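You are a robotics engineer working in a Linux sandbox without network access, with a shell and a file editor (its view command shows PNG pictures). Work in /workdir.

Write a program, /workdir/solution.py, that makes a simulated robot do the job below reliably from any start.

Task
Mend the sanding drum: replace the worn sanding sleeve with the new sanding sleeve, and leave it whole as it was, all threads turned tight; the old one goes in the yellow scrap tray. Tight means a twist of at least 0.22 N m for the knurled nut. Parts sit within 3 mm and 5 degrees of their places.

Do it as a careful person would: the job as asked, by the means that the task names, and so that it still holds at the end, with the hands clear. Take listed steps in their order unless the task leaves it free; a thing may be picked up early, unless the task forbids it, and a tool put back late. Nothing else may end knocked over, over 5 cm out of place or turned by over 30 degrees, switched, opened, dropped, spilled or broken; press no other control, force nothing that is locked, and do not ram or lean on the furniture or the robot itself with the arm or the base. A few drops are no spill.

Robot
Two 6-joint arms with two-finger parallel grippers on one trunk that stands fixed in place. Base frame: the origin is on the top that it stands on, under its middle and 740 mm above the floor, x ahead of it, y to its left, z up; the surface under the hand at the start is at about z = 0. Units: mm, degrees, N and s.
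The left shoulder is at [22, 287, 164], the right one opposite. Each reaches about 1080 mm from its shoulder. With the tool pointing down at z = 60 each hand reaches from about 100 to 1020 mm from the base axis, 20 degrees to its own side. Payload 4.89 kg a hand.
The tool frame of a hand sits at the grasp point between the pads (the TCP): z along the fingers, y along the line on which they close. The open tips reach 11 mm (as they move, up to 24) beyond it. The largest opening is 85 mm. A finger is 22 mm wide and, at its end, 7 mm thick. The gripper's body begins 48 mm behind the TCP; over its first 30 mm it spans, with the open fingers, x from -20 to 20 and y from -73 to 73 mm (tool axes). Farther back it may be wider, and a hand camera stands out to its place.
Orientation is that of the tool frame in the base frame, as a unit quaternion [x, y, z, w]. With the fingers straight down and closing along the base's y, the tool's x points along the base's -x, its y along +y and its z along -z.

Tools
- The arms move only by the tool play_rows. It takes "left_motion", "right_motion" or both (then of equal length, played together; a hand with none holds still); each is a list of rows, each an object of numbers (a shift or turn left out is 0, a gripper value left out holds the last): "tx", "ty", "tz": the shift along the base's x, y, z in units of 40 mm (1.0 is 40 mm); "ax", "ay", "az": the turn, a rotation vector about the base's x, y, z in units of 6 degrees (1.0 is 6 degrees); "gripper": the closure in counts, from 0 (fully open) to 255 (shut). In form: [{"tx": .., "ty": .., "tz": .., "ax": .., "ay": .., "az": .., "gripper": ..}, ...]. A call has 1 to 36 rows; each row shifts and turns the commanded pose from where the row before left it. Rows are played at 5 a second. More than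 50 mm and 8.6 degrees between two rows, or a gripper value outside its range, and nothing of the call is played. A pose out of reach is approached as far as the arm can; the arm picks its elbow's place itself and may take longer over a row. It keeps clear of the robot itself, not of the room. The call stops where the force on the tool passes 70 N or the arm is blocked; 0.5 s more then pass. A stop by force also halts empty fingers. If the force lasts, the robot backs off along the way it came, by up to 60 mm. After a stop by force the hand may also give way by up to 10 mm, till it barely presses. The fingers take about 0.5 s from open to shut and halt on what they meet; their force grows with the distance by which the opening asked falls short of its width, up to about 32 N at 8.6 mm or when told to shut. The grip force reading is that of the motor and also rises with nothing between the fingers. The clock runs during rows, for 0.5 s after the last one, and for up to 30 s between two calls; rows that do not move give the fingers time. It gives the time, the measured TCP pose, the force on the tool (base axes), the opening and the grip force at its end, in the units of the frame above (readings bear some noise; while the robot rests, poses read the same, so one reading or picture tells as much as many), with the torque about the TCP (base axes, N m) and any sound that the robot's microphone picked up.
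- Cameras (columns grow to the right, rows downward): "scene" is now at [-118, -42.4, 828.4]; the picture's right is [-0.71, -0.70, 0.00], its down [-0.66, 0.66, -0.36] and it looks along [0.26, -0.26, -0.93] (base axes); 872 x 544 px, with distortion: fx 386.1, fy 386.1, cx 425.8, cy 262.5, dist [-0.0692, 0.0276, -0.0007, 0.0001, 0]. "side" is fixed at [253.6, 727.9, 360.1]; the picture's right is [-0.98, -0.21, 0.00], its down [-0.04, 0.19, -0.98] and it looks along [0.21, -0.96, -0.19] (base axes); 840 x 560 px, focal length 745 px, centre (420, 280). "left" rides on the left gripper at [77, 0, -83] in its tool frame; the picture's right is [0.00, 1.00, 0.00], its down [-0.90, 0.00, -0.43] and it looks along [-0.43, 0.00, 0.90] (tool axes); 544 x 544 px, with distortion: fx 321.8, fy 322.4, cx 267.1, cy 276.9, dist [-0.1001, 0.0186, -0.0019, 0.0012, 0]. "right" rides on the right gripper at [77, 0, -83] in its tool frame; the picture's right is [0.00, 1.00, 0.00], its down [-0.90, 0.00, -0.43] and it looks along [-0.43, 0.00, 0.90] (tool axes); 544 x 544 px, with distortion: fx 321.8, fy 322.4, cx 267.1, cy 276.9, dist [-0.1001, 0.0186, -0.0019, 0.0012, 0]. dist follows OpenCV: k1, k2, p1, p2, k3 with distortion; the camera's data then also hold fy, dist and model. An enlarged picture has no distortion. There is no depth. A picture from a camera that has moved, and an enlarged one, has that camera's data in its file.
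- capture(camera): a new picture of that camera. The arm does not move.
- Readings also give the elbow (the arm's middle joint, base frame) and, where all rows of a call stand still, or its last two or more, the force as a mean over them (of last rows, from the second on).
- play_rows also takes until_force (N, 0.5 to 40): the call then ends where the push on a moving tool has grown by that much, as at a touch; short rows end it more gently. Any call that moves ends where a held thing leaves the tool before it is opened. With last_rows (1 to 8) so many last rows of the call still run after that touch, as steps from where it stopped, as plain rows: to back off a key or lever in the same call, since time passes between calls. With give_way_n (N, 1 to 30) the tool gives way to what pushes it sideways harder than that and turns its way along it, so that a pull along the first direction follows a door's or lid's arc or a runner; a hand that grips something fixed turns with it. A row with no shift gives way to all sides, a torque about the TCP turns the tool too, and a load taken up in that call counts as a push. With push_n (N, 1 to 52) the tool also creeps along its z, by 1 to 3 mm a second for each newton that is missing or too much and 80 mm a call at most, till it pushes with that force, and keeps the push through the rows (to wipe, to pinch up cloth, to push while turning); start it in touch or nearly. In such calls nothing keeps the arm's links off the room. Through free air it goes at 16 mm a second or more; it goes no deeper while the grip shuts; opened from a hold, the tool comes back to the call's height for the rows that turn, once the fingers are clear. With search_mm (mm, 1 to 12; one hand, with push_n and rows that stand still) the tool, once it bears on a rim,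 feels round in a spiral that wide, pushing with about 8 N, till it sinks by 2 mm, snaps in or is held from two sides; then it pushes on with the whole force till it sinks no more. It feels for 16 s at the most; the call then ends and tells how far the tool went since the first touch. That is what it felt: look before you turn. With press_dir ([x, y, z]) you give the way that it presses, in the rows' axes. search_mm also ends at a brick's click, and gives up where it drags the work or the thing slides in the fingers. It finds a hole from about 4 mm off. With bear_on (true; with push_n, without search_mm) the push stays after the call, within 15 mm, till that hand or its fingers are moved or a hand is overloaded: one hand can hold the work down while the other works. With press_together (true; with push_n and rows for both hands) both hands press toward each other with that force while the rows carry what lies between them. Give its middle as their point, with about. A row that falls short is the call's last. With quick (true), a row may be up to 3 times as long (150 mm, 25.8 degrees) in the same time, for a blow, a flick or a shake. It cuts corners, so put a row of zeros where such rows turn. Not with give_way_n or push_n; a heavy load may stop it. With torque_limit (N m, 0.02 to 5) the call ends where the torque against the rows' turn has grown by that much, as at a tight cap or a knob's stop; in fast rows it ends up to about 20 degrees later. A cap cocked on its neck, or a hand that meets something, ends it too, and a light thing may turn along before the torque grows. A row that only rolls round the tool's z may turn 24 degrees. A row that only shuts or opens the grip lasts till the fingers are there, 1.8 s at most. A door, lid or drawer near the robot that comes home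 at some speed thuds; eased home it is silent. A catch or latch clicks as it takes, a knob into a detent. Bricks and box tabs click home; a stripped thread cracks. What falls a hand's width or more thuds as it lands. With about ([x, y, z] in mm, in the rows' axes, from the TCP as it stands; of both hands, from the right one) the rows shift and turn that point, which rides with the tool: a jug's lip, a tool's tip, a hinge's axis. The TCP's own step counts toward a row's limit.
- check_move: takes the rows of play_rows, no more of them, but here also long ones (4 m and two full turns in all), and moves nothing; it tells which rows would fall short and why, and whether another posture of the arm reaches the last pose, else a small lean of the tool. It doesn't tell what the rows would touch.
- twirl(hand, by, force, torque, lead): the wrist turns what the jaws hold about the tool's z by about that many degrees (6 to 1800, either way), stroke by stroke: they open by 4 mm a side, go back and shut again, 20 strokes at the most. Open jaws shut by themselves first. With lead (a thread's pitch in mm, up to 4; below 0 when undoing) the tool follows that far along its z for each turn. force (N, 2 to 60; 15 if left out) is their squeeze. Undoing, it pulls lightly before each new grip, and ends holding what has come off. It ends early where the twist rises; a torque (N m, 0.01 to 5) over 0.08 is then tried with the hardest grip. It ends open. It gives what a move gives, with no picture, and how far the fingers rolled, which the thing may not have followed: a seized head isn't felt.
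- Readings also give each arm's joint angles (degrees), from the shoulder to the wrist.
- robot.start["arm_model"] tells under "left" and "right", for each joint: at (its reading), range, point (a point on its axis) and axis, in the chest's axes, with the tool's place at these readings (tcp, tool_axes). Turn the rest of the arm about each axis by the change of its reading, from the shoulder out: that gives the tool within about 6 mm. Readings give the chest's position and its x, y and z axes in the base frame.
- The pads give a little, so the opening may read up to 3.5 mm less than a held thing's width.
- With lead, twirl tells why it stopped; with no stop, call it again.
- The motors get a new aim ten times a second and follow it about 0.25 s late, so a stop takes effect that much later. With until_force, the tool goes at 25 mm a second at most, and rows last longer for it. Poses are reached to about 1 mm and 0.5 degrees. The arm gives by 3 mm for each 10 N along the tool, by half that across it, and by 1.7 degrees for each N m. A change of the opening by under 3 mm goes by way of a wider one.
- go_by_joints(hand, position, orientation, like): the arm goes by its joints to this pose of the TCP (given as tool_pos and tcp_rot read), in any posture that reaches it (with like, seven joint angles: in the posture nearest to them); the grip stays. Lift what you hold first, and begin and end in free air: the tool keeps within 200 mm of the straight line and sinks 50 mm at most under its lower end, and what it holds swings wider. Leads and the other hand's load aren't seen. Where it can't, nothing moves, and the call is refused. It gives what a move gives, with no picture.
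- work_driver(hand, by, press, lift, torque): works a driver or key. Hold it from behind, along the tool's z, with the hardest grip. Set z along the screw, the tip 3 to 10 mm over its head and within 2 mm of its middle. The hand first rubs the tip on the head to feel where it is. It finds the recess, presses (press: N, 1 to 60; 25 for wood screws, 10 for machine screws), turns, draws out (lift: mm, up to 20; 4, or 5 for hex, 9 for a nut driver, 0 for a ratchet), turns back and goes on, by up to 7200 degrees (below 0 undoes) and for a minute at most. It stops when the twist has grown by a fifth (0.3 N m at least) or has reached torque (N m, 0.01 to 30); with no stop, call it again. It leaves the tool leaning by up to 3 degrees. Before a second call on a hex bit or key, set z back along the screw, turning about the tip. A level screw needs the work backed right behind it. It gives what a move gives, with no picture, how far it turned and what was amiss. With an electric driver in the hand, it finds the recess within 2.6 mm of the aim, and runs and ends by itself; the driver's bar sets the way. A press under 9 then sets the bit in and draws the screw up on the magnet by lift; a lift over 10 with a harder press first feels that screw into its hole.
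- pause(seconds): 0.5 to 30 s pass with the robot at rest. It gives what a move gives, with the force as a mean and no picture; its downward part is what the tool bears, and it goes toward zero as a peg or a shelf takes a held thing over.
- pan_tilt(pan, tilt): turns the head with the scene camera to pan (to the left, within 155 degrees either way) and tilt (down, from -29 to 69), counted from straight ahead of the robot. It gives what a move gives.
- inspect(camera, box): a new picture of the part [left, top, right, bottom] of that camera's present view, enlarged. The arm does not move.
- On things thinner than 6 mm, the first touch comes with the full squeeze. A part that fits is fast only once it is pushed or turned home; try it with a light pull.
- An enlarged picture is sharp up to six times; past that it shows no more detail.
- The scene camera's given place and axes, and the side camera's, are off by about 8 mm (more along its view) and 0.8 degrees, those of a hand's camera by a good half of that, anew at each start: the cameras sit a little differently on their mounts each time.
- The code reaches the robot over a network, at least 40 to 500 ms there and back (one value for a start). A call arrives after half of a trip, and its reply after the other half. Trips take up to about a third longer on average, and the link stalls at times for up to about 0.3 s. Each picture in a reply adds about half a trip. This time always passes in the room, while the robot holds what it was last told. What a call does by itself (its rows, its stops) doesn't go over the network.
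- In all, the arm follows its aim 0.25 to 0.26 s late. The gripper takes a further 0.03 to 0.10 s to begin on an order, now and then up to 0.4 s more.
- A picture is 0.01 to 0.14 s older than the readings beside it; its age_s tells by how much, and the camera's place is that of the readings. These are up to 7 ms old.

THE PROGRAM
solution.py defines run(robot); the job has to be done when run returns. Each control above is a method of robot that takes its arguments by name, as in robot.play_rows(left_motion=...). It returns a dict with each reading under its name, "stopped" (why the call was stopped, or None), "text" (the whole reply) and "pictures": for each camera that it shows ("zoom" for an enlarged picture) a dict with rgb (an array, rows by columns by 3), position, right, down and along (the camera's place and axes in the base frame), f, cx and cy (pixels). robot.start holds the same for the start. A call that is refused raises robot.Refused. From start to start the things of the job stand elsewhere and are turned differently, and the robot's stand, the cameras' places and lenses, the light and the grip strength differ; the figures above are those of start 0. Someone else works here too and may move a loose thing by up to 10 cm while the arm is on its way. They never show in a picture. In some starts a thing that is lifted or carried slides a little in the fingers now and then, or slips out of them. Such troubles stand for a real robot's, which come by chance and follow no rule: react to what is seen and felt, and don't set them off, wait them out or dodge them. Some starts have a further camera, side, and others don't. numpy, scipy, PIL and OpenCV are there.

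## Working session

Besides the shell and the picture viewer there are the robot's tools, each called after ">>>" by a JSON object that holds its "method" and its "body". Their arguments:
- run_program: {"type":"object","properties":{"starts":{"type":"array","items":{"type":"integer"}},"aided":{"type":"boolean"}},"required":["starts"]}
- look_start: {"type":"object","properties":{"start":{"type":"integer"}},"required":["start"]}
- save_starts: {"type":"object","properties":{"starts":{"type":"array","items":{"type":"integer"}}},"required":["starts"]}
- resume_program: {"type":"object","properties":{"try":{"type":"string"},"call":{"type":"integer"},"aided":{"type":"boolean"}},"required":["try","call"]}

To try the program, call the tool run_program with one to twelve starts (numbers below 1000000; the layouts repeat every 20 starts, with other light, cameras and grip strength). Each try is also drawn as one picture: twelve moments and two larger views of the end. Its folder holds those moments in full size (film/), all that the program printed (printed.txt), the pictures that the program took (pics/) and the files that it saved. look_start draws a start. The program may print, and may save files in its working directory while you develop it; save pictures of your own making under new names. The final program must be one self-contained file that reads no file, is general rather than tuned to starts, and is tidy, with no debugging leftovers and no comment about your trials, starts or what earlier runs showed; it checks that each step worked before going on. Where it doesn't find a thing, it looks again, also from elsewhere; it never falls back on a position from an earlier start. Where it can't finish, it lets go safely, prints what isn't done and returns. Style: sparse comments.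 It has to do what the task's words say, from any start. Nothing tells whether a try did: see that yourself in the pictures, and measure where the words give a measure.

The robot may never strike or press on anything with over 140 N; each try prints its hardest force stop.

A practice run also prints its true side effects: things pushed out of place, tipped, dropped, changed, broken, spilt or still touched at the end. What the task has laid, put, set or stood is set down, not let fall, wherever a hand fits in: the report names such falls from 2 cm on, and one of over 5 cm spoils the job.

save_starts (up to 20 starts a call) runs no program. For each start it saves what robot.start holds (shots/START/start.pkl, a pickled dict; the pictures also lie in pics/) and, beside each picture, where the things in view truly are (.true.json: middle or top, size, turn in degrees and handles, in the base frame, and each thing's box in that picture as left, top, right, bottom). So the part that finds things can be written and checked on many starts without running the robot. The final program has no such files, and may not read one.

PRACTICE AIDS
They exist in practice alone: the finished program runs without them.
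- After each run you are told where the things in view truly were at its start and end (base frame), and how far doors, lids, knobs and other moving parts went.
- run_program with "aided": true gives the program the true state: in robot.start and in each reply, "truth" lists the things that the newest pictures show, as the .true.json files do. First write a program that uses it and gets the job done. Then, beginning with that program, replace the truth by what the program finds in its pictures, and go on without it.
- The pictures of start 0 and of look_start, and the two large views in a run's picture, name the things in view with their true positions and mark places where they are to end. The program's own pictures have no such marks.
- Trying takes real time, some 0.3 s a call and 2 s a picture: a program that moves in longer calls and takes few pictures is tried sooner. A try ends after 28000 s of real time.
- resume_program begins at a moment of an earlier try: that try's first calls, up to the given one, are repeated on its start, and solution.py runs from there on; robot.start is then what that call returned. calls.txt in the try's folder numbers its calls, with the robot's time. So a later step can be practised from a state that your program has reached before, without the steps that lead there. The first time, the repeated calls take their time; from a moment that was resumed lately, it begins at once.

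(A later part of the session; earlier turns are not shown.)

```bash
cd /workdir; cut -c1-220 runs/030_start14/log.txt | head -150; ls runs/030_start14 runs/030_start14/* | head -80
```

```text
  #1 play_ left_mo=7 t=2.0 p=399.1 160.3 398.8 e=0.0 0.0 0.0 F=-0.5 0.3 -0.2 Mz=0.03 w=84.9 ff=0.1  
  #2 play_ right_m=7 t=4.0 p=399.3 160.4 398.7 e=0.0 0.0 0.0 F=-0.2 0.3 -0.3 Mz=-0.03 w=84.9 ff=0.1  
  #3 play_ right_m=24 t=9.4 p=399.3 160.4 398.7 e=0.0 0.0 0.0 F=-1.2 0.5 -0.2 Mz=-0.01 w=84.9 ff=0.1  
  #4 play_ left_mo=11 t=12.1 p=309.5 -61.4 399.3 e=0.0 0.0 0.0 F=0.9 0.4 0.2 Mz=0.02 w=84.9 ff=0.0  
PIC 0 new=[170,-26,25]/124/0 pressure=[250,82,97]/-90/0 guide=[250,82,107]/-90/0 knurled=[250,82,122]/-90/0 worn=[250,82,67]/-90/0 yellow=[270,-218,15]/-90/0
drum? [245.44 84.09] 0.54 0.67
bench? new sleeve [165.31 -26.61] 0.62 True
   rim 1.00 red 0.67
survey [[265.50 -220.55] [74.09 56.11] 89.99 0 30] [[393.93 99.54] -6.00] [245.44 84.09] [165.31 -26.61 0.00]
  #6 play_ left_mo=10 t=16.3 p=244.6 85.1 289.8 e=0.0 0.0 0.0 F=0.1 0.1 -0.1 Mz=-0.04 w=84.9 ff=0.2  
PIC 1 new=[170,-26,25]/124/0 pressure=[250,82,97]/-90/0 guide=[250,82,107]/-90/0 knurled=[250,82,122]/-90/0 worn=[250,82,67]/-90/0 yellow=[270,-218,15]/-90/0
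  #8 play_ left_mo=8 t=18.6 p=255.1 130.6 184.9 e=0.0 0.0 0.0 F=-0.6 0.2 0.0 Mz=0.02 w=84.9 ff=0.1  
PIC 2 new=[170,-26,25]/124/0 pressure=[250,82,97]/-90/0 guide=[250,82,107]/-90/0 knurled=[250,82,122]/-90/0 worn=[250,82,67]/-90/0 yellow=[270,-218,15]/-90/0
  #10 play_ left_mo=8 t=20.8 p=255.8 39.4 183.4 e=0.0 0.0 0.0 F=0.3 0.3 0.6 Mz=0.02 w=84.9 ff=0.0  
PIC 3 new=[170,-26,25]/124/0 pressure=[250,82,97]/-90/0 guide=[250,82,107]/-90/0 knurled=[250,82,122]/-90/0 worn=[250,82,67]/-90/0 yellow=[270,-218,15]/-90/0
  #12 play_ left_mo=13 t=24.1 p=245.5 83.8 184.8 e=0.1 -0.1 -119.9 F=0.3 1.0 0.4 Mz=-0.03 w=84.9 ff=0.1  
PIC 4 new=[170,-26,25]/124/0 pressure=[250,82,97]/-90/0 guide=[250,82,107]/-90/0 knurled=[250,82,122]/-90/0 worn=[250,82,67]/-90/0 yellow=[270,-218,15]/-90/0
  #14 play_ left_mo=12 t=27.2 p=246.0 83.3 185.2 e=0.0 0.0 0.1 F=-0.8 -0.3 0.1 Mz=0.01 w=84.9 ff=0.0  
PIC 5 new=[170,-26,25]/124/0 pressure=[250,82,97]/-90/0 guide=[250,82,107]/-90/0 knurled=[250,82,122]/-90/0 worn=[250,82,67]/-90/0 yellow=[270,-218,15]/-90/0
  #16 play_ left_mo=11 t=30.1 p=246.0 83.0 185.0 e=0.1 -0.1 99.9 F=-0.6 -0.3 0.5 Mz=0.0 w=84.9 ff=0.0  
PIC 6 new=[170,-26,25]/124/0 pressure=[250,82,97]/-90/0 guide=[250,82,107]/-90/0 knurled=[250,82,122]/-90/0 worn=[250,82,67]/-90/0 yellow=[270,-218,15]/-90/0
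  #18 play_ left_mo=3 t=31.3 p=241.4 84.9 146.1 e=0.1 -0.1 99.9 F=-0.4 -0.1 -0.1 Mz=0.02 w=84.9 ff=0.0  
miss [-4.04 0.81 0.10]
PIC 7 new=[170,-26,25]/124/0 pressure=[250,82,97]/-90/0 guide=[250,82,107]/-90/0 knurled=[250,82,122]/-90/0 worn=[250,82,67]/-90/0 yellow=[270,-218,15]/-90/0
mount [-1.73 3.63 5.32 0.26 0.18 -0.03] axis [250.03 81.82] misses [0.07 -0.01 -0.01 0.02 0.01 0.07 0.11 0.05 -0.09 -0.23 -0.04 0.01 -0.05 0.08]
base [[250.03 81.82] [55 40] 90 0 10.00]
  #20 play_ left_mo=12 t=36.7 p=253.4 81.1 189.9 e=-0.2 0.2 0.1 F=-0.4 0.1 0.0 Mz=0.0 w=84.9 ff=0.1  
miss [3.37 -0.72 -1.10]
PIC 8 new=[170,-26,25]/124/0 pressure=[250,82,97]/-90/0 guide=[250,82,107]/-90/0 knurled=[250,82,122]/-90/0 worn=[250,82,67]/-90/0 yellow=[270,-218,15]/-90/0
drum? knurled nut over seat 1.00 0.64
   hsv 41.51 0.62 1.04
  #22 play_ left_mo=3 t=38.4 p=250.0 82.6 189.9 e=0.2 -0.0 0.1 F=-0.1 0.1 -0.4 Mz=0.01 w=52.4 ff=0.0  
  #23 play_ left_mo=14 until_f=6 t=41.7 p=250.7 81.5 142.0 e=0.2 -0.0 0.1 F=-0.6 0.3 -0.4 Mz=-0.01 w=52.4 ff=0.1  
  #24 play_ left_mo=2 t=42.7 p=250.8 81.5 140.1 e=0.2 -0.0 0.1 F=0.6 -0.3 0.2 Mz=0.0 w=52.4 ff=0.1  
  #25 play_ left_mo=2 t=43.6 p=249.6 81.9 140.5 e=0.2 -0.0 0.1 F=1.4 0.0 0.1 Mz=-0.03 w=52.4 ff=0.0  
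PIC 9 new=[170,-26,25]/124/0 pressure=[250,82,97]/-90/0 guide=[250,82,107]/-90/0 knurled=[250,82,122]/-90/0 worn=[250,82,67]/-90/0 yellow=[270,-218,15]/-90/0
between knurled nut [[[-0.19 0.20] 0.51]]
  #27 play_ left_mo=4 t=45.4 p=249.7 82.0 140.6 e=0.2 -0.0 0.1 F=0.7 1.3 0.1 Mz=0.06 w=34.1 ff=38.0  
  #28 play_ left_mo=14 t=49.6 p=249.8 82.0 141.1 e=-0.2 0.1 154.5 F=1.5 4.2 0.2 Mz=0.04 w=34.1 ff=36.8  
  #29 play_ left_mo=16 t=53.4 p=249.9 82.1 142.2 e=-0.0 -0.4 124.8 F=6.1 1.1 -8.5 Mz=0.01 w=33.5 ff=36.6  
lag 2.00
  #30 play_ left_mo=1 t=54.2 p=249.9 82.1 142.2 e=0.1 -0.4 124.6 F=-0.1 0.5 -0.1 Mz=0.0 w=33.5 ff=36.2  
  #31 play_ left_mo=19 t=59.6 p=250.3 81.8 141.3 e=0.1 -0.2 154.1 F=1.2 4.2 0.1 Mz=0.02 w=33.5 ff=37.4  
  #32 play_ left_mo=16 t=63.4 p=250.1 81.8 142.8 e=0.2 -0.1 124.7 F=7.7 -0.1 -12.3 Mz=-0.03 w=33.5 ff=37.1  
lag 2.77
  #33 play_ left_mo=1 t=64.1 p=250.1 81.8 142.8 e=0.2 -0.1 124.7 F=5.5 1.9 -0.2 Mz=0.0 w=33.5 ff=37.1  
  #34 play_ left_mo=19 t=70.0 p=250.4 81.7 143.4 e=-0.1 -0.1 154.1 F=-0.9 0.0 -0.5 Mz=0.03 w=33.5 ff=36.2  
  #35 play_ left_mo=16 t=73.7 p=250.1 82.0 144.9 e=-0.1 0.4 124.6 F=8.2 -5.1 -9.6 Mz=-0.05 w=33.5 ff=36.3  
lag 2.05
  #36 play_ left_mo=1 t=74.5 p=250.1 82.0 144.8 e=-0.0 0.3 124.6 F=3.2 -2.1 -0.2 Mz=0.0 w=33.5 ff=36.5  
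  #37 play_ left_mo=19 t=79.8 p=250.3 82.0 144.2 e=0.1 -0.3 154.3 F=0.1 0.2 1.2 Mz=0.0 w=33.5 ff=38.1  
  #38 play_ left_mo=16 t=83.5 p=249.9 81.9 145.6 e=0.2 -0.3 124.6 F=5.1 -3.8 -8.2 Mz=0.02 w=33.5 ff=37.4  
lag 2.72
  #39 play_ left_mo=1 t=84.3 p=249.9 81.9 145.6 e=0.2 -0.3 124.6 F=4.8 -1.3 -3.8 Mz=0.01 w=33.5 ff=37.6  
  #40 play_ left_mo=19 t=89.9 p=250.1 81.8 144.9 e=0.1 -0.2 154.2 F=-0.7 -0.3 0.0 Mz=0.01 w=33.5 ff=37.7  
  #41 play_ left_mo=16 t=93.7 p=250.1 81.9 146.4 e=0.2 0.1 124.3 F=1.4 -5.0 -10.9 Mz=-0.02 w=33.5 ff=37.3  
lag 3.30
  #42 play_ left_mo=1 t=94.4 p=250.1 81.9 146.3 e=0.2 0.1 124.3 F=0.0 -4.2 -2.0 Mz=-0.04 w=33.5 ff=37.8  
  #43 play_ left_mo=19 t=100.0 p=250.0 82.1 147.1 e=0.2 -0.3 154.3 F=-0.1 -0.4 0.4 Mz=-0.01 w=33.5 ff=37.5  
  #44 play_ left_mo=16 t=103.8 p=250.1 81.8 148.5 e=0.1 -0.5 124.7 F=3.6 1.2 -9.9 Mz=-0.02 w=33.5 ff=37.8  
lag 2.57
  #45 play_ left_mo=1 t=104.6 p=250.1 81.8 148.5 e=0.1 -0.5 124.7 F=2.1 3.7 0.6 Mz=-0.03 w=33.5 ff=37.7  
  #46 play_ left_mo=19 t=110.2 p=249.9 82.3 147.5 e=0.2 -0.3 154.2 F=1.0 3.6 0.4 Mz=0.03 w=33.5 ff=37.4  
  #47 play_ left_mo=16 t=114.0 p=250.7 81.9 152.3 e=0.4 -0.5 124.3 F=0.2 0.2 -0.3 Mz=0.01 w=33.5 ff=37.3  
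lag 0.15
  #48 play_ left_mo=4 until_f=8 t=115.3 p=249.6 81.3 161.3 e=0.3 -0.4 124.2 F=0.0 -0.6 -0.9 Mz=0.0 w=33.5 ff=37.3  
  #49 play_ left_mo=4 until_f=8 t=116.7 p=249.5 82.0 173.1 e=0.3 -0.4 124.2 F=0.3 -0.4 -0.8 Mz=0.0 w=33.5 ff=36.9  
PIC 10 new=[170,-26,25]/124/0 pressure=[250,82,97]/-90/0 guide=[250,82,107]/-90/0 knurled=[249,82,156]/59/0 worn=[250,82,67]/-90/0 yellow=[270,-218,15]/-90/0
check every row is in reach
  #52 play_ left_mo=20 t=122.3 p=280.7 -51.3 88.3 e=-0.0 -0.1 0.1 F=0.5 0.0 -0.3 Mz=-0.01 w=0.0 ff=30.2 stopped in row 20 (left hand): the held thing left the tool; the commanded pose is now the measured one 
TROUBLE take_off the part slipped out of the fingers
  #53 play_ left_mo=2 t=123.3 p=280.7 -51.3 88.3 e=-0.0 -0.1 0.1 F=0.2 -0.3 0.9 Mz=0.02 w=0.0 ff=30.0  
  #54 play_ left_mo=1 t=124.3 p=280.7 -51.3 88.3 e=-0.0 -0.1 0.1 F=-0.7 0.3 0.8 Mz=0.0 w=15.9 ff=0.0  
  #55 play_ left_mo=5 t=125.8 p=278.9 -48.8 171.7 e=-0.0 -0.1 0.1 F=-0.5 -0.7 -0.3 Mz=0.01 w=15.9 ff=0.1  
miss [-1.80 2.50 -0.30]
  #56 play_ left_mo=10 t=128.4 p=251.0 80.1 211.1 e=0.0 0.2 0.0 F=-0.1 0.4 0.3 Mz=-0.01 w=85.1 ff=0.0  
PIC 11 new=[170,-26,25]/124/0 pressure=[250,82,97]/-90/0 guide=[250,82,107]/-90/0 knurled=[211,-73,9]/-64/180 worn=[250,82,67]/-90/0 yellow=[270,-218,15]/-90/0
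drum? knurled nut over seat -5.00 0.15
  #58 play_ left_mo=9 t=131.3 p=281.7 -55.0 170.5 e=0.0 0.2 0.0 F=0.4 0.1 -0.2 Mz=-0.01 w=85.1 ff=0.1  
miss [1.00 -3.70 -1.50]
PIC 12 new=[170,-26,25]/124/0 pressure=[250,82,97]/-90/0 guide=[250,82,107]/-90/0 knurled=[211,-73,9]/-64/180 worn=[250,82,67]/-90/0 yellow=[270,-218,15]/-90/0
  #60 play_ left_mo=10 t=134.0 p=281.6 -50.0 173.2 e=0.1 0.1 89.8 F=0.8 0.0 -0.3 Mz=0.0 w=85.1 ff=0.1  
PIC 13 new=[170,-26,25]/124/0 pressure=[250,82,97]/-90/0 guide=[250,82,107]/-90/0 knurled=[211,-73,9]/-64/180 worn=[250,82,67]/-90/0 yellow=[270,-218,15]/-90/0
  #62 play_ left_mo=15 t=137.6 p=282.5 -50.9 173.6 e=-0.2 -0.0 -109.7 F=-0.4 0.0 -0.1 Mz=0.02 w=85.1 ff=0.1  
PIC 14 new=[170,-26,25]/124/0 pressure=[250,82,97]/-90/0 guide=[250,82,107]/-90/0 knurled=[211,-73,9]/-64/180 worn=[250,82,67]/-90/0 yellow=[270,-218,15]/-90/0
pose knurled nut 0.15 [255.95 -39.54 13.63] [0.08 0.40 0.91]
  #64 play_ left_mo=14 t=147.7 p=281.9 -49.8 332.2 e=0.1 -0.3 0.1 F=0.3 -0.3 0.8 Mz=0.0 w=85.1 ff=0.0  
PIC 15 new=[170,-26,25]/124/0 pressure=[250,82,97]/-90/0 guide=[250,82,107]/-90/0 knurled=[211,-73,9]/-64/180 worn=[250,82,67]/-90/0 yellow=[270,-218,15]/-90/0
  #66 play_ left_mo=5 t=149.4 p=280.6 30.2 331.4 e=0.1 -0.3 -0.0 F=-0.1 -0.4 0.3 Mz=0.01 w=85.1 ff=0.1  
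PIC 16 new=[170,-26,25]/124/0 pressure=[250,82,97]/-90/0 guide=[250,82,107]/-90/0 knurled=[211,-73,9]/-64/180 worn=[250,82,67]/-90/0 yellow=[270,-218,15]/-90/0
wide [[0.73 [209.86 -74.09 9.32] [-0.00 0.14 0.99]] [0.44 [219.91 114.44 17.13] [-1.00 -0.00 -0.00]] [0.43 [230.80 -190.12 15.35] [-1.00 0.03 -0.03]] [0.38 [230.77 -258.86 15.12] [-1.00 -0.01 -0.01]]]
  #68 play_ left_mo=11 t=180.3 p=210.6 -71.2 173.9 e=-0.1 0.0 0.1 F=-0.5 -0.4 0.9 Mz=0.02 w=85.1 ff=0.1  
miss [0.74 2.89 1.90]
PIC 17 new=[170,-26,25]/124/0 pressure=[250,82,97]/-90/0 guide=[250,82,107]/-90/0 knurled=[211,-73,9]/-64/180 worn=[250,82,67]/-90/0 yellow=[270,-218,15]/-90/0
  #70 play_ left_mo=10 t=183.0 p=210.8 -74.9 171.0 e=0.0 -0.2 89.8 F=0.2 0.2 0.2 Mz=-0.01 w=85.1 ff=0.1  
PIC 18 new=[170,-26,25]/124/0 pressure=[250,82,97]/-90/0 guide=[250,82,107]/-90/0 knurled=[211,-73,9]/-64/180 worn=[250,82,67]/-90/0 yellow=[270,-218,15]/-90/0
  #72 play_ left_mo=15 t=186.7 p=210.6 -75.3 171.4 e=0.1 -0.3 -110.1 F=-0.5 -0.1 -0.2 Mz=-0.04 w=85.1 ff=0.0  
PIC 19 new=[170,-26,25]/124/0 pressure=[250,82,97]/-90/0 guide=[250,82,107]/-90/0 knurled=[211,-73,9]/-64/180 worn=[250,82,67]/-90/0 yellow=[270,-218,15]/-90/0
pose knurled nut 0.61 [210.78 -73.54 7.29] [0.01 -0.01 -1.00]
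check every row is in reach
way [[215.68 -74.85 25.68] -195 -25 34.00 85.00] 15.21
  #75 play_ left_mo=16 t=204.1 p=216.1 -78.7 85.7 e=0.2 -25.2 164.8 F=0.0 -0.2 0.5 Mz=0.0 w=52.4 ff=0.1  
miss [0.42 -3.85 0.02]
  #76 play_ left_mo=17 until_f=6 t=208.1 p=216.7 -76.1 25.2 e=0.2 -25.2 164.8 F=0.2 0.2 0.0 Mz=-0.01 w=52.4 ff=0.0  
PIC 20 new=[170,-26,25]/124/0 pressure=[250,82,97]/-90/0 guide=[250,82,107]/-90/0 knurled=[211,-73,9]/-64/180 worn=[250,82,67]/-90/0 yellow=[270,-218,15]/-90/0
  #78 play_ left_mo=4 t=209.9 p=216.7 -76.6 25.7 e=0.1 -25.0 164.9 F=0.4 0.8 4.4 Mz=0.0 w=33.3 ff=37.0  
check every row is in reach
  #80 play_ left_mo=35 t=220.2 p=298.0 -37.7 85.4 e=-0.1 60.0 -150.1 F=0.8 -0.1 -0.7 Mz=0.03 w=33.3 ff=37.5  
miss [-2.00 2.30 -0.62]
  #81 play_ left_mo=18 until_f=3 t=224.3 p=300.2 -37.8 25.2 e=-0.1 60.0 -150.2 F=-0.4 -1.3 0.3 Mz=0.02 w=32.8 ff=37.3 stopped in row 18 (left hand): the force on the tool changed by as much as was asked; the commanded po
PIC 21 new=[170,-26,25]/124/0 pressure=[250,82,97]/-90/0 guide=[250,82,107]/-90/0 knurled=[315,-30,17]/-56/94 worn=[250,82,67]/-90/0 yellow=[270,-218,15]/-90/0
  #83 play_ left_mo=1 t=225.4 p=300.2 -37.8 25.2 e=-0.1 60.0 -150.2 F=0.1 -0.1 -0.5 Mz=0.0 w=50.8 ff=0.0  
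  #84 play_ left_mo=4 t=226.7 p=300.1 -39.3 77.3 e=-0.1 60.0 -150.1 F=-0.3 -0.1 -0.1 Mz=0.01 w=50.8 ff=0.1  
  #85 play_ left_mo=26 t=232.7 p=300.7 -37.8 171.8 e=0.0 0.0 0.1 F=-0.3 0.6 0.2 Mz=0.03 w=85.1 ff=0.0  
PIC 22 new=[170,-26,25]/124/0 pressure=[250,82,97]/-90/0 guide=[250,82,107]/-90/0 knurled=[313,-30,17]/-60/90 worn=[250,82,67]/-90/0 yellow=[270,-218,15]/-90/0
  #87 play_ left_mo=10 t=235.4 p=300.5 -37.8 171.6 e=-0.3 0.2 90.2 F=-0.2 0.0 0.9 Mz=0.0 w=85.1 ff=0.0  
PIC 23 new=[170,-26,25]/124/0 pressure=[250,82,97]/-90/0 guide=[250,82,107]/-90/0 knurled=[313,-30,17]/-60/90 worn=[250,82,67]/-90/0 yellow=[270,-218,15]/-90/0
  #89 play_ left_mo=15 t=239.0 p=300.2 -37.7 171.7 e=-0.2 0.1 -110.0 F=0.2 0.0 0.8 Mz=-0.02 w=85.1 ff=0.1  
PIC 24 new=[170,-26,25]/124/0 pressure=[250,82,97]/-90/0 guide=[250,82,107]/-90/0 knurled=[313,-30,17]/-60/90 worn=[250,82,67]/-90/0 yellow=[270,-218,15]/-90/0
pose knurled nut 0.49 [313.68 -30.49 17.13] [0.86 0.51 0.01]
check every row is in reach
way [[313.68 -30.49 29.13] 30 0 34.00 0] 27.60
  #92 play_ left_mo=14 t=250.2 p=314.8 -31.7 88.1 e=-0.1 -0.1 30.1 F=0.5 -0.8 0.4 Mz=0.0 w=52.4 ff=0.1  
  #93 play_ left_mo=17 until_f=6 t=254.2 p=314.1 -29.8 29.2 e=-0.1 -0.1 30.1 F=0.0 0.9 0.0 Mz=-0.03 w=52.4 ff=0.0  
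PIC 25 new=[170,-26,25]/124/0 pressure=[250,82,97]/-90/0 guide=[250,82,107]/-90/0 knurled=[313,-30,17]/-60/90 worn=[250,82,67]/-90/0 yellow=[270,-218,15]/-90/0
  #95 play_ left_mo=4 t=255.9 p=314.1 -29.9 28.7 e=-0.1 -0.1 30.1 F=0.9 -0.1 0.3 Mz=0.0 w=32.7 ff=38.0  
check every row is in reach
  #97 play_ left_mo=21 t=260.9 p=300.3 -90.1 88.8 e=-0.1 0.2 -59.6 F=0.5 -0.1 -1.2 Mz=-0.01 w=32.7 ff=37.7  
  #98 play_ left_mo=18 until_f=3 t=264.8 p=300.3 -89.4 28.6 e=-0.1 0.2 -60.1 F=-0.3 0.3 0.3 Mz=0.03 w=32.7 ff=37.7 stopped in row 17 (left hand): the force on the tool changed by as much as was asked; the commanded pose 
PIC 26 new=[170,-26,25]/124/0 pressure=[250,82,97]/-90/0 guide=[250,82,107]/-90/0 knurled=[300,-89,17]/-150/90 worn=[250,82,67]/-90/0 yellow=[270,-218,15]/-90/0
  #100 play_ left_mo=1 t=265.9 p=300.3 -89.4 28.6 e=-0.1 0.2 -60.1 F=-0.5 0.2 -0.2 Mz=-0.01 w=50.3 ff=0.0  
  #101 play_ left_mo=4 t=267.3 p=299.6 -89.0 80.2 e=-0.1 -0.1 -60.1 F=0.1 0.3 0.5 Mz=0.01 w=50.3 ff=0.0  
  #102 play_ left_mo=12 t=270.6 p=299.3 -91.0 172.1 e=-0.0 -0.2 0.2 F=0.6 -0.9 -0.1 Mz=0.01 w=85.1 ff=0.0  
PIC 27 new=[170,-26,25]/124/0 pressure=[250,82,97]/-90/0 guide=[250,82,107]/-90/0 knurled=[300,-89,16]/-150/90 worn=[250,82,67]/-90/0 yellow=[270,-218,15]/-90/0
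  #104 play_ left_mo=10 t=273.3 p=299.9 -90.0 172.6 e=-0.0 -0.2 90.1 F=-0.4 -0.6 -0.1 Mz=-0.01 w=85.1 ff=0.1  
PIC 28 new=[170,-26,25]/124/0 pressure=[250,82,97]/-90/0 guide=[250,82,107]/-90/0 knurled=[300,-89,16]/-150/90 worn=[250,82,67]/-90/0 yellow=[270,-218,15]/-90/0
  #106 play_ left_mo=15 t=277.0 p=300.7 -90.0 172.5 e=-0.2 -0.0 -110.0 F=-0.4 0.1 0.5 Mz=-0.04 w=85.1 ff=0.0  
PIC 29 new=[170,-26,25]/124/0 pressure=[250,82,97]/-90/0 guide=[250,82,107]/-90/0 knurled=[300,-89,16]/-150/90 worn=[250,82,67]/-90/0 yellow=[270,-218,15]/-90/0
pose knurled nut 0.49 [299.61 -89.65 16.17] [0.51 -0.86 0.01]
check every row is in reach
way [[299.61 -89.65 28.17] -60 0 34.00 0] 23.05
  #109 play_ left_mo=11 t=288.1 p=298.8 -90.3 89.0 e=-0.1 -0.1 -59.6 F=-0.5 0.4 -0.3 Mz=-0.03 w=51.8 ff=0.0  
  #110 play_ left_mo=17 until_f=6 t=292.0 p=298.3 -89.4 28.4 e=-0.1 -0.1 -59.6 F=0.2 0.0 -0.4 Mz=-0.01 w=51.8 ff=0.0  
PIC 30 new=[170,-26,25]/124/0 pressure=[250,82,97]/-90/0 guide=[250,82,107]/-90/0 knurled=[300,-89,16]/-150/90 worn=[250,82,67]/-90/0 yellow=[270,-218,15]/-90/0
  #112 play_ left_mo=4 t=294.2 p=298.3 -89.4 28.4 e=-0.1 -0.1 -59.6 F=0.2 -0.1 0.1 Mz=-0.01 w=32.9 ff=38.1  
check every row is in reach
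  #114 play_ left_mo=21 t=298.8 p=259.0 -50.4 114.2 e=-0.1 -0.1 0.1 F=-0.3 -0.9 -0.1 Mz=-0.01 w=0.0 ff=30.8 stopped in row 20 (left hand): the held thing left the tool; the commanded pose is now the measured one [heard: 
TROUBLE take_off the part slipped out of the fingers
  #115 play_ left_mo=2 t=299.8 p=259.1 -50.4 114.2 e=-0.1 -0.1 0.1 F=-0.1 0.5 0.5 Mz=-0.02 w=0.0 ff=31.6  
  #116 play_ left_mo=1 t=300.7 p=259.1 -50.4 114.2 e=-0.1 -0.1 0.1 F=0.2 0.0 0.3 Mz=-0.01 w=15.9 ff=0.1  
runs/030_start14/calls.txt
runs/030_start14/film.png
runs/030_start14/log.txt
runs/030_start14/printed.txt
runs/030_start14/solution.py
runs/030_start14/views.pkl

runs/030_start14:
calls.txt
film
film.png
log.txt
pics
printed.txt
solution.py
views.pkl

runs/030_start14/film:
00_0s.png
01_30s.png
02_60s.png
03_90s.png
04_123s.png
05_200s.png
06_254s.png
07_324s.png
08_440s.png
09_534s.png
10_660s.png
11_812s.png

runs/030_start14/pics:
000_left.json
000_left.png
000_right.json
000_right.png
000_scene.json
000_scene.png
000_side.json
000_side.png
006_left.json
006_left.png
009_left.json
009_left.png
011_left.json
011_left.png
013_left.json
013_left.png
016_left.json
016_left.png
018_left.json
018_left.png
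021_left.json
021_left.png
023_left.json
023_left.png
026_left.json
026_left.png
032_left.json
032_left.png
064_left.json
064_left.png
072_left.json
072_left.png
075_left.json
075_left.png
077_left.json
077_left.png
079_left.json
079_left.png
082_left.json
082_left.png
084_left.json
084_left.png
087_left.json
087_left.png
089_left.json
089_left.png
091_left.json
091_left.png
```

```bash
cd /workdir; grep -E "^(TROUBLE|way|pose|wide|STEP|FAILED|TARGET)" runs/030_start14/log.txt | cut -c1-200; cat runs/030_start14/printed.txt | tail -5; cat src/scene.py src/pose.py
```

```text
TROUBLE take_off the part slipped out of the fingers
pose knurled nut 0.15 [255.95 -39.54 13.63] [0.08 0.40 0.91]
wide [[0.73 [209.86 -74.09 9.32] [-0.00 0.14 0.99]] [0.44 [219.91 114.44 17.13] [-1.00 -0.00 -0.00]] [0.43 [230.80 -190.12 15.35] [-1.00 0.03 -0.03]] [0.38 [230.77 -258.86 15.12] [-1.00 -0.01 -0.01]]]
pose knurled nut 0.61 [210.78 -73.54 7.29] [0.01 -0.01 -1.00]
way [[215.68 -74.85 25.68] -195 -25 34.00 85.00] 15.21
pose knurled nut 0.49 [313.68 -30.49 17.13] [0.86 0.51 0.01]
way [[313.68 -30.49 29.13] 30 0 34.00 0] 27.60
pose knurled nut 0.49 [299.61 -89.65 16.17] [0.51 -0.86 0.01]
way [[299.61 -89.65 28.17] -60 0 34.00 0] 23.05
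TROUBLE take_off the part slipped out of the fingers
pose knurled nut 0.18 [238.41 -46.10 16.08] [-0.67 -0.73 -0.12]
wide [[0.50 [345.52 39.01 18.95] [-0.58 -0.81 0.13]] [0.43 [218.92 113.92 18.22] [-1.00 -0.02 -0.06]] [0.40 [226.58 -252.99 27.91] [-1.00 -0.02 -0.06]] [0.39 [230.92 -189.17 15.95] [-1.00 0.00 -0.08]]
pose knurled nut 0.48 [345.38 35.55 17.08] [0.53 0.85 0.01]
way [[343.60 33.00 28.67] 55 -15 34.00 0] 2.93
TROUBLE take_off the part slipped out of the fingers
pose knurled nut 0.07 [353.06 184.98 16.01] [-0.97 -0.22 -0.11]
wide [[0.72 [365.71 144.53 10.19] [0.05 -0.04 1.00]] [0.35 [227.43 126.85 16.48] [0.00 0.99 -0.13]] [0.31 [237.84 99.49 21.53] [-0.38 0.84 -0.38]] [0.29 [139.80 -7.32 16.68] [0.93 -0.37 0.01]]]
pose knurled nut 0.71 [366.69 143.80 8.48] [0.04 0.02 1.00]
way [[364.62 143.99 24.59] -5 -10 34.00 -2.29] 15.72
TROUBLE take_off the part slipped out of the fingers
pose knurled nut 0.06 [339.28 214.95 16.99] [-0.95 0.05 -0.32]
wide [[0.69 [308.00 290.97 8.68] [-0.08 -0.06 0.99]] [0.33 [226.54 129.27 16.93] [0.10 0.99 -0.14]] [0.31 [234.23 99.74 26.35] [-0.47 0.79 -0.40]] [0.28 [157.44 -9.89 15.55] [-0.93 0.37 0.04]]]
pose knurled nut 0.61 [308.11 290.59 8.58] [0.00 -0.05 -1.00]
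way [[308.11 285.52 25.68] 90 -25 34.00 85.00] 34.14
TROUBLE take_off the fingers missed the knurled nut
pose knurled nut 0.16 [280.08 256.65 18.09] [0.54 0.81 -0.25]
wide [[0.74 [275.50 248.91 8.45] [-0.09 0.00 1.00]] [0.38 [218.69 121.33 15.52] [-1.00 0.04 0.06]] [0.33 [271.63 127.39 16.65] [-0.01 0.99 -0.16]] [0.30 [223.70 95.36 18.37] [0.74 -0.59 0.31]]]
pose knurled nut 0.61 [275.55 249.14 7.70] [-0.02 -0.00 -1.00]
way [[272.29 245.25 25.68] 50 -25 34.00 85.00] 17.46
pose knurled nut 0.54 [305.87 174.28 17.37] [-0.27 -0.96 0.02]
way [[306.15 175.29 29.32] -105 -5 34.00 0] 13.88
pose knurled nut 0.53 [340.95 229.49 16.55] [1.00 0.01 0.00]
way [[340.95 229.49 28.55] 0 0 34.00 0] 29.60
pose knurled nut 0.52 [360.63 279.89 17.10] [1.00 0.01 0.03]
way [[360.63 279.89 29.10] 0 0 34.00 0] 16.56
pose knurled nut 0.53 [349.64 189.59 15.94] [1.00 0.01 0.01]
way [[349.64 189.59 27.94] 0 0 34.00 0] 17.50
TROUBLE take_off the knurled nut does not stay upright
    self.rescue(*parts)
    ~~~~~~~~~~~^^^^^^^^
  File "solution.py", line 909, in rescue
    raise Trouble(f"the {part.name} does not stay upright")
<run_path>.Trouble: the knurled nut does not stay upright
def hue_sat_val(colour, grey):
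    """Colours judged against the grey of the bench, whose value becomes 1."""
    scaled = (np.asarray(colour, np.float32) / grey).astype(np.float32)
    hsv = cv2.cvtColor(scaled.reshape(-1, 1, 3), cv2.COLOR_RGB2HSV).reshape(scaled.shape)
    return hsv[..., 0], hsv[..., 1], hsv[..., 2]


def blobs(view, mask, z):
    """Outlines of the mask's patches on the level z, the largest first."""
    mask = cv2.morphologyEx(mask.astype(np.uint8), cv2.MORPH_OPEN, np.ones((3, 3)))
    found = []
    for contour in cv2.findContours(mask, cv2.RETR_EXTERNAL, cv2.CHAIN_APPROX_NONE)[0]:
        if len(contour) > 20:
            pixels = contour[:, 0]
            outline = view.on_plane(pixels, z).astype(np.float32)
            whole = pixels.min() > 1 and (pixels.max(0) < np.array(mask.shape[::-1]) - 2).all()
            if np.abs(outline).max() < 900:
                found.append((cv2.contourArea(outline), outline, whole))
    return sorted(found, key=lambda blob: -blob[0])


def box_of(outline):
    """Middle, half sides (the longer first) and the direction of the longer one."""
    centre, sides, angle = cv2.minAreaRect(outline)
    if sides[0] < sides[1]:
        sides, angle = sides[::-1], angle + 90
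    return np.array(centre), np.array(sides) / 2, (angle + 90) % 180 - 90


def find_tray(view, grey):
    hue, sat, val = hue_sat_val(view.rgb, grey)
    for area, outline, whole in blobs(view, (hue > 36) & (hue < 62) & (sat > 0.55) & (val > 0.3), 22):
        centre, half, angle = box_of(outline)
        if whole and area > 6000 and 55 < half[0] < 90 and 42 < half[1] < 72:
            return Block(centre, half, angle, 0, 30)
    return None


def find_leaflet(view):
    """The foot of the leaflet is a long straight step from the bench up to white."""
    step, best = 3.0, (0, None)
    grid = level_grid((0, 0), 0, 480, step)
    for angle in np.arange(-24, 24.1, 1.5):
        points = about_z(angle).apply(grid[80:-80].reshape(-1, 3)) + [480, 0, 0]
        points = points.reshape(-1, grid.shape[1], 3)
        colour, seen = view.sample(points)
        white = np.log(np.maximum(colour.min(2), 0.6 * np.median(view.rgb)))
        rise = np.clip(white[2:] - white[:-2], 0, 0.4) * (seen[2:] & seen[:-2])
        score = cv2.blur(rise, (int(400 / step), 1), borderType=cv2.BORDER_CONSTANT)
        i, j = np.unravel_index(score.argmax(), score.shape)
        if score[i, j] > best[0]:
            j = int(np.flatnonzero(score[i] > 0.95 * score[i, j]).mean())
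            best = (score[i].max(), Leaflet(points[i + 1, j, :2], angle))
    return best[1] if best[0] > 0.16 else None


def blue_share(view, grey, points):
    hue, sat, _ = hue_sat_val(view.sample(points)[0], grey)
    return np.mean((hue > 190) & (hue < 245) & (sat > 0.15))


def find_base(view, grey, axis):
    plate = np.array([(x, y, BASE_TOP) for x in range(-54, 55, 4) for y in range(-38, 39, 4)], float)
    angle = max(range(0, 180, 2), key=lambda angle: blue_share(view, grey, about_z(angle).apply(plate) + [*axis, 0]))
    return Block(axis, np.array([55, 40]), angle, 0, BASE_TOP + 2)


def find_drum(view, grey, leaflet):
    """The nut and the disc are rings at known heights, over a blue base."""
    for xy, score in ring_peaks(view, STACK_RINGS, STACK_TOP, view.origin[:2] + [90, 0], 260, count=5):
        blue = blue_share(view, grey, circle(xy, BASE_TOP, 36))
        note("drum?", xy, score, blue)  # dev
        if score > LEAST_SCORE and blue > 0.2 and leaflet.gap(np.r_[xy, 0]) > 20:
            return xy
    return None


def looks_like(view, grey, part, xy, top):
    """Whether the colours of a round thing suit the part."""
    if part in SLEEVES:
        hue, sat, _ = hue_sat_val(view.sample(circle(xy, top, 26.5))[0], grey)
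        rim = np.mean(((hue < 50) | (hue > 345)) & (sat > 0.12))
        wall = np.vstack([circle(xy, top - depth, 27.5) for depth in (12, 25, 38)])
        facing = wall[((view.origin - wall)[:, :2] * (wall[:, :2] - xy)).sum(1) > 27.5 * 35]
        if len(facing) < 24:
            note("   rim", rim)  # dev
            return rim > 0.5
        hue, sat, _ = hue_sat_val(view.sample(facing)[0], grey)
        red = np.mean(((hue < 20) | (hue > 340)) & (sat > 0.45))
        note("   rim", rim, "red", red)  # dev
        return rim > 0.5 and (red > 0.3) == (part is NEW)
    face = np.vstack([circle(xy, top, part.radius * share) for share in (0.55, 0.8)])
    hue, sat, val = (np.median(c) for c in hue_sat_val(view.sample(face)[0], grey))
    note("   hsv", hue, sat, val)  # dev
    brass = 25 < hue < 75 and sat > 0.3
    return (brass or val > 1.3) if part is NUT else (not brass and val > 0.35)


def hand_points(width):
    """The undersides of fingers, knuckles, body and camera, from the TCP, for the hand at no yaw."""
    slabs = ((-11, 11, width / 2 + 8, -20), (-14, 14, width / 2 + 22, 12), (-20, 20, 73, 38),
             (-42, 42, 45, 60), (-112, 70, 28, 66))
    return np.array([(x, y, z) for back, front, side, z in slabs
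                     for x in np.linspace(back, front, int((front - back) / 9) + 2)
                     for y in np.linspace(-side, side, int(side / 4.5) + 2)])


def wrist_points(tcp, turn):
    """The middles of the left arm's wrist links, which are about 110 mm thick."""
    back = turn.apply([0, 0, 1])
    wrist = tcp + 242 * back
    side = np.cross([0, 0, 1], wrist - [*LEFT_BASE, 0]) / distance(wrist, LEFT_BASE)
    link = np.cross(back, side)
    link *= 100 / np.linalg.norm(link)
    return np.array([tcp + 180 * back, wrist, wrist + link, wrist + link + 130 * side])


def off_base(place):
    """The nearest place over which the left hand can point straight down."""
    away = np.subtract(place[:2], LEFT_BASE)
    return LEFT_BASE + away * max(1, LEAST_REACH / np.linalg.norm(away))


def yaws_at(tcp, step):
    """The yaws that the left wrist allows at this place."""
    bearing = np.arctan2(tcp[1] - LEFT_BASE[1], tcp[0] - LEFT_BASE[0])
    middle = np.degrees(bearing + np.arcsin(min(130 / distance(tcp, LEFT_BASE), 1)))
    return [yaw for yaw in range(-270, 181, step) if abs(yaw - middle) < STROKE / 2 - 5]


class Block(namedtuple("Block", "centre half angle rounding top")):
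    """An upright box or cylinder on the bench."""

    def gap(self, points):
        q = np.abs((points[..., :2] - self.centre) @ about_z(self.angle).as_matrix()[:2, :2]) - self.half
        side = np.linalg.norm(np.maximum(q, 0), axis=-1) + np.minimum(q.max(-1), 0) - self.rounding
        over = points[..., 2] - self.top
        return np.hypot(np.maximum(side, 0), np.maximum(over, 0)) + np.minimum(np.maximum(side, over), 0)

    def walls(self):
        turn = about_z(self.angle).as_matrix()[:2, :2]
        return [self._replace(centre=self.centre + turn @ (way * (self.half - 2)), half=np.where(way, 2, self.half))
                for way in np.array([(1, 0), (-1, 0), (0, 1), (0, -1)])]


class Leaflet(namedtuple("Leaflet", "foot angle")):
    """A board that leans away from the robot."""

    def local(self, points):
        return (points[..., :2] - self.foot) @ about_z(self.angle).as_matrix()[:2, :2]

    def ahead(self, points):
        return points[..., 2] * np.sin(LEAFLET_LEAN) - self.local(points)[..., 0] * np.cos(LEAFLET_LEAN)

    def gap(self, points):
        beside = np.abs(self.local(points)[..., 1]) - 235
        return np.maximum(np.maximum(self.ahead(points), beside), points[..., 2] - 275)


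def post(xy, radius, top):
    return Block(np.array(xy, float), np.zeros(2), 0, radius, top)


ROBOT_PARTS = [post((0, 0), 75, 900), post(RIGHT_BASE, 100, 900), post((-28, -314), 90, 900)]
def resting_height(part, ups):
    """The height of a part's middle over what bears it, for each way that its top points."""
    return part.radius * np.hypot(ups[..., 0], ups[..., 1]) + part.height / 2 * np.abs(ups[..., 2])


def outline(part, along, off):
    """Rims and sides as (radius, angles, heights, shown), seen from so far along and off the part's axis."""
    (outer, _, _), (bore, _, _) = part.rings
    top, full = part.height / 2, np.radians(np.arange(-174, 180, 12))[None]
    low = COLLAR_HEIGHT - top if part is NUT else -top
    lines = [(bore, full[:, ::2], top, along > top), (bore, full[:, ::2], -top, along < -top)]
    cylinders = [(outer, low, top, True)]
    if part is NUT:
        cylinders.append((COLLAR_RADIUS, -top, low, along < low))
    for radius, start, end, shown in cylinders:
        graze = np.arccos(np.minimum(radius / off, 1))
        near_side, heights = np.abs(full) < graze, np.linspace(start + 2, end - 2, int((end - start) / 9) + 2)
        lines += [(radius, full, start, shown & (near_side | (along < start))),
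                  (radius, full, end, shown & (near_side | (along > end))),
                  (radius, graze, heights, shown & (graze > 0)), (radius, -graze, heights, shown & (graze > 0))]
    return lines


def outline_scores(view, field, part, middles, ups):
    """For each pose, how well the picture's edges follow the part's outline."""
    sight = view.origin - middles
    along = (sight * ups).sum(1, keepdims=True)
    across = sight - along * ups
    off = np.linalg.norm(across, axis=1, keepdims=True)
    frames = np.stack([across / off, np.cross(ups, across / off), ups], 1)
    ways, fits = [], []
    for radius, angles, heights, shown in outline(part, along, off):
        local = np.stack(np.broadcast_arrays(radius * np.cos(angles), radius * np.sin(angles), heights), -1)
        pixels = view.project(middles[:, None] + local @ frames)
        steps = np.gradient(pixels[..., 1] + 1j * pixels[..., 0], axis=1) + 1e-9
        u, v = np.clip(np.round(pixels), 0, np.array(field.shape[::-1]) - 1).astype(int).transpose(2, 0, 1)
        ways.append(steps ** 2 / np.abs(steps) * shown)
        fits.append(-(field[v, u] * steps.conj() / steps).real)
    ways, fits = np.hstack(ways), np.hstack(fits)
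    length = np.abs(ways).sum(1)
    mean = (fits * np.abs(ways)).sum(1) / length
    # One long straight edge suits a good share of any outline, and must not count.
    return mean - 0.7 * np.abs(((fits - mean[:, None]) * ways).sum(1)) / length


def fit_poses(views, part, spots, step, count):
    """The best poses (score, middle, way of the top) of a part that rests any way up near one of these spots."""
    if not len(spots):
        return []
    fields = [np.pad(edge_field(view.rgb)[1:-1, 1:-1], 1) for view in views]
    random = np.random.default_rng(0)

    def scores(feet, ups, blur):
        middles, total = feet + resting_height(part, ups)[:, None] * [0, 0, 1], 0
        for view, field in zip(views, fields):
            sigma = np.clip(blur / view.pixel_size(middles.mean(0)), 0.6, 4)
            soft = cv2.GaussianBlur(np.dstack([field.real, field.imag]), (0, 0), sigma) @ [1, 1j]
            total += outline_scores(view, soft, part, middles, ups)
        return total / len(views)

    def refine(foot, up):
        feet, ups = foot[None], up[None]
        for spread in np.geomspace(1, 0.12, 9):
            pick = random.integers(len(ups), size=300)
            ups = ups[pick] + random.normal(0, 0.15 * spread, (300, 3))
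            ups /= np.linalg.norm(ups, axis=1, keepdims=True)
            feet = feet[pick] + random.normal(0, 0.7 * step * spread, (300, 3))
            feet[:, 2] = np.clip(feet[:, 2], foot[2] - 2, foot[2] + 14)
            fits = scores(feet, ups, spread * step / 2)
            best = np.argsort(-fits)[:12]
            feet, ups = feet[best], ups[best]
        return fits.max(), feet[0] + [0, 0, resting_height(part, ups[0])], ups[0]

    ways = [(0, 0)] + [(22, turn) for turn in range(0, 360, 60)] + [(90, turn) for turn in range(0, 180, 20)]
    ways = Rot.from_euler("yz", ways, degrees=True).apply([0, 0, 1])
    sides = [ways, -ways] if part is NUT else [ways]
    rough = np.array([[scores(spots, np.tile(up, (len(spots), 1)), step / 2) for up in side] for side in sides])
    found = []
    for _ in range(count):
        near = np.linalg.norm(spots - spots[rough.max((0, 1)).argmax()], axis=1) < part.radius
        seeds = [(spots[near][fits[way].argmax()], side[way])
                 for side, fits in zip(sides, rough[..., near]) for way in np.argsort(-fits.max(1))[:2]]
        found.append(max((refine(*seed) for seed in seeds), key=lambda pose: pose[0]))
        rough[..., near] = -1
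    return sorted(found, key=lambda pose: -pose[0])
```

```bash
cd /workdir; cat src/vis.py; cat src/dev.py; cat build.py
```

```text
class View:
    """One picture, with the camera's mounting error taken out."""

    def __init__(self, pic, mount=np.zeros(6)):
        self.pic = pic
        self.rgb = np.ascontiguousarray(pic["rgb"], np.float32)
        axes = np.array([pic["right"], pic["down"], pic["along"]], float).T
        self.origin = np.array(pic["position"], float) + axes @ mount[:3]
        self.axes = axes @ Rot.from_rotvec(np.radians(mount[3:])).as_matrix()
        self.focal = np.array([pic["f"], pic.get("fy", pic["f"])], float)
        self.middle = np.array([pic["cx"], pic["cy"]], float)
        self.dist = np.array(pic.get("dist", np.zeros(5)), float)

    def project(self, points):
        c = (np.asarray(points, float) - self.origin) @ self.axes
        depth = np.maximum(c[..., 2], 1e-3)
        x, y = c[..., 0] / depth, c[..., 1] / depth
        r2 = np.minimum(x * x + y * y, 2.0)
        k1, k2, p1, p2, k3 = self.dist
        gain = 1 + r2 * (k1 + r2 * (k2 + r2 * k3))
        u = x * gain + 2 * p1 * x * y + p2 * (r2 + 2 * x * x)
        v = y * gain + 2 * p2 * x * y + p1 * (r2 + 2 * y * y)
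        return np.stack([u, v], -1) * self.focal + self.middle

    def on_plane(self, pixels, z):
        """Where the rays through these pixels meet the level plane z."""
        k = np.array([[self.focal[0], 0, self.middle[0]], [0, self.focal[1], self.middle[1]], [0, 0, 1]])
        flat = cv2.undistortPoints(np.asarray(pixels, float).reshape(-1, 1, 2), k, self.dist)[:, 0]
        rays = np.c_[flat, np.ones(len(flat))] @ self.axes.T
        return self.origin[:2] + rays[:, :2] * ((z - self.origin[2]) / rays[:, 2:])

    def sample(self, points):
        uv = self.project(points).astype(np.float32)
        uv = np.clip(uv, -10, 10000).reshape((-1, 1, 2) if uv.ndim == 2 else uv.shape)
        height, width = self.rgb.shape[:2]
        seen = (uv[..., 0] > 1) & (uv[..., 0] < width - 2) & (uv[..., 1] > 1) & (uv[..., 1] < height - 2)
        colour = cv2.remap(self.rgb, uv, None, cv2.INTER_LINEAR, borderMode=cv2.BORDER_REPLICATE)
        return colour.reshape(*points.shape[:-1], 3), seen.reshape(points.shape[:-1])

    def pixel_size(self, point):
        return float((np.asarray(point) - self.origin) @ self.axes[:, 2] / self.focal[0])


def level_grid(centre, z, half, step):
    ticks = np.arange(-int(half / step), int(half / step) + 1) * step
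    x, y = np.meshgrid(centre[0] + ticks, centre[1] + ticks, indexing="ij")
    return np.stack([x, y, np.full_like(x, z)], -1)


def circle(centre, z, radius, count=72):
    a = np.linspace(0, 2 * np.pi, count, endpoint=False)
    return np.c_[centre[0] + radius * np.cos(a), centre[1] + radius * np.sin(a), np.full(count, z)]


def edge_field(colour):
    """At each edge, the square of its unit normal as a complex number (rows + i columns); elsewhere near 0."""
    colour = cv2.GaussianBlur(np.log(colour + 25), (0, 0), 0.9)
    slope = cv2.Sobel(colour, cv2.CV_32F, 0, 1, scale=1 / 8) + 1j * cv2.Sobel(colour, cv2.CV_32F, 1, 0, scale=1 / 8)
    power = (np.abs(slope) ** 2).mean(2)
    return (slope ** 2).mean(2) / (power + 0.012 ** 2) * np.sqrt(power / (cv2.dilate(power, np.ones((5, 5))) + 1e-9))


def ring_scores(view, rings, z, centre, reach, step):
    """For each place near the centre: how well edges there follow the rings (radius, depth below z, weight)."""
    total = 0
    for radius, depth, weight in rings:
        margin = int(radius / step) + 4
        grid = level_grid(centre, z - depth, (int(reach / step) + margin + 0.5) * step, step)
        colour, seen = view.sample(grid)
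        field = edge_field(colour) * seen
        x, y = np.mgrid[-margin:margin + 1, -margin:margin + 1]
        band = np.exp(-0.5 * ((np.hypot(x, y) - radius / step) / 0.7) ** 2)
        angle = 2 * np.arctan2(y, x)
        score = cv2.filter2D(field.real.copy(), -1, band * np.cos(angle) / band.sum())
        score += cv2.filter2D(field.imag.copy(), -1, band * np.sin(angle) / band.sum())
        total = total + weight * score[margin:-margin, margin:-margin]
    return total / sum(ring[2] for ring in rings), grid[margin:-margin, margin:-margin, :2]


def ring_peaks(view, rings, z, centre, reach, step=None, count=1):
    step = step or max(view.pixel_size([*centre, z]), 0.25, reach / 200)
    score, grid = ring_scores(view, rings, z, centre, reach, step)
    peaks = np.argwhere((score == cv2.dilate(score, np.ones((9, 9))))[1:-1, 1:-1]) + 1
    found = []
    for i, j in sorted(peaks, key=lambda p: -score[p[0], p[1]])[:count]:
        lines = (score[i - 1:i + 2, j], score[i, j - 1:j + 2])
        shift = [0.5 * (c - a) / max(2 * b - a - c, 1e-9) for a, b, c in lines]
        found.append((grid[i, j] + step * np.array(shift), float(score[i, j])))
    return found


def ring_height(view, rings, xy, heights):
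    """The height at which the rings fit best at this place, and their score there."""
    scores = [ring_scores(view, rings, z, xy, 0.9, 0.4)[0].max() for z in heights]
    return float(heights[np.argmax(scores)]), float(max(scores))


def fit_mount(views, axis):
    """The camera's mounting error and the spindle's place that suit all views of the drum, and whether they agree."""
    mount, level = np.zeros(6), STACK_TOP - 6
    for reach in (28, 14, 6, 3):
        marks = []
        for pic in (view.pic for view in views):
            view = View(pic, mount)
            for xy, _ in ring_peaks(view, STACK_RINGS, STACK_TOP, axis, reach):
                marks.append((pic, view.project([*xy, level])))

        def misses(x):
            off = [View(pic, x[:6]).on_plane(pixel, level)[0] - x[6:] for pic, pixel in marks]
            return np.r_[np.ravel(off) / 0.15, x[:3] / 3, x[3:6] / 0.4]

        fit = least_squares(misses, np.r_[mount, axis], loss="soft_l1", f_scale=4)
        mount, axis = fit.x[:6], fit.x[6:]
    note("mount", mount, "axis", axis, "misses", fit.fun[:-6] * 0.15)  # dev
    return mount, axis, len(marks) == len(views) and np.abs(fit.fun[:-6]).max() < 10
import pickle as _pickle, traceback as _tb, sys as _sys
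_LOG = []
_STATE = dict(calls=0, pics=[], truth=None, t=0)


def _fmt(x):
    if isinstance(x, (float, np.floating)):
        return f"{x:.2f}"
    if isinstance(x, np.ndarray):
        return _fmt(x.tolist())
    if isinstance(x, (list, tuple)):
        return "[" + " ".join(_fmt(v) for v in x) + "]"
    return str(x)


def note(*a):
    line = " ".join(_fmt(x) for x in a)
    with open("log.txt", "a") as f:
        f.write(line + "\n")
    if a[0] == "STEP":
        _STATE["step"] = a[1]
    if a[0] == "TROUBLE":
        print(f"#{_STATE['calls']} t={_STATE['t']}", line)


def keep(job, pic):
    n = len(_STATE["pics"])
    _STATE["job"] = job
    _STATE["pics"].append(dict(pic={k: v for k, v in pic.items() if k != "rgb"}, mount=job.mount.copy(), tcp=job.hand.pos, yaw=job.hand.yaw,
                               held=job.held and job.held.name, held_at=job.held_at, truth=_STATE["truth"], call=_STATE["calls"], grey=job.grey, width=job.hand.width,
                               where=[f.name for f in _tb.extract_stack()[-5:-2]]))
    _pickle.dump(_STATE["pics"], open("views.pkl", "wb"))
    names = ("knurled nut", "guide disc", "pressure plate", "worn sanding sleeve", "new sanding sleeve", "rubber drum", "yellow scrap tray")
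    note(f"PIC {n}", *[f"{t['name'].split()[0]}={t['centre']}/{t['yaw']}/{t['tilt']}".replace(".0", "").replace(" ", "") for t in _STATE["truth"] or [] if t["name"] in names])


class _Proxy:
    def __init__(self, robot):
        self._r, self.start, self.Refused = robot, robot.start, robot.Refused

    def __getattr__(self, name):
        def call(**k):
            r = getattr(self._r, name)(**k)
            _STATE["calls"] += 1
            if name in ("capture", "inspect"):
                _STATE["truth"] = r.get("truth")
            elif "left_tool_pos" in r:
                _STATE["t"] = r["t"]
                e = np.round((Rot.from_quat(r["left_tcp_rot"]) * DOWN.inv()).as_euler("xyz", degrees=True), 1)
                f = lambda v: " ".join(map(str, v))
                skip = ("left_", "right_", "chest", "t:", "head", "right joints", "left joints", "stopped")
                extra = [l for l in r["text"].split("\n") if not l.startswith(skip)]
                opts = {a: (len(b) if "motion" in a else b) for a, b in k.items()}
                note(f"  #{_STATE['calls']} {name[:5]} {f(f'{a[:7]}={b}' for a, b in opts.items())} t={r['t']} p={f(r['left_tool_pos'])} e={f(e)} F={f(r['left_wrist_force'])} Mz={r['left_moment'][2]} w={r['left_grip_width']} ff={r['left_finger_force']}", (r["stopped"] or "")[:230], extra or "")
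            return r
        return call


def _torque_test(job):
    R, robot = job.hand, job.robot
    R.go([*job.axis, 190], width=52); R.go([*job.axis, 141]); R.settle([*job.axis, 140])
    yaw = lambda: [t for t in robot.capture(camera="left")["truth"] if t["name"] == "knurled nut"][0]["yaw"]
    out = [yaw()]
    for limit in (0.22, 0.3, 0.4):
        R.play([row(width=46)] + R.rows_rolling(30) + [row(), row(width=0), row()])
        stopped = R.play([row(turn=(0, 0, -3))] * 10, torque_limit=limit)
        R.sync()
        out.append((limit, bool(stopped), R.yaw - 30, yaw()))
    note("TORQUE", out)
    R.grip(55); R.go([*job.axis, 300])


_run = run


def run(robot):
    try:
        _run(_Proxy(robot))
        if "truth" in robot.start and _STATE.get("job") and _STATE["job"].places.get(NUT, [0, 0, 0])[2] == NUT.seat and _STATE.get("step") == "take the hand away":
            _torque_test(_STATE["job"])
    finally:
        print("t", _STATE["t"], "calls", _STATE["calls"])
import sys,re
parts=['head','vis','pose','scene','hand','job']
src='\n\n\n'.join(open(f'/workdir/src/{p}.py').read().strip('\n') for p in parts)+'\n'
mode=sys.argv[1] if len(sys.argv)>1 else 'dev'
if mode=='final':
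    src=''.join(l for l in src.splitlines(True) if not l.rstrip().endswith('# dev'))
else:
    for extra in sys.argv[2:]:
        src+='\n\n'+open(extra).read()
    src+='\n\n'+open('/workdir/src/dev.py').read()
compile(src,'solution.py','exec')
open('/workdir/solution.py','w').write(src)
print(mode,len(src.splitlines()),'lines')
```

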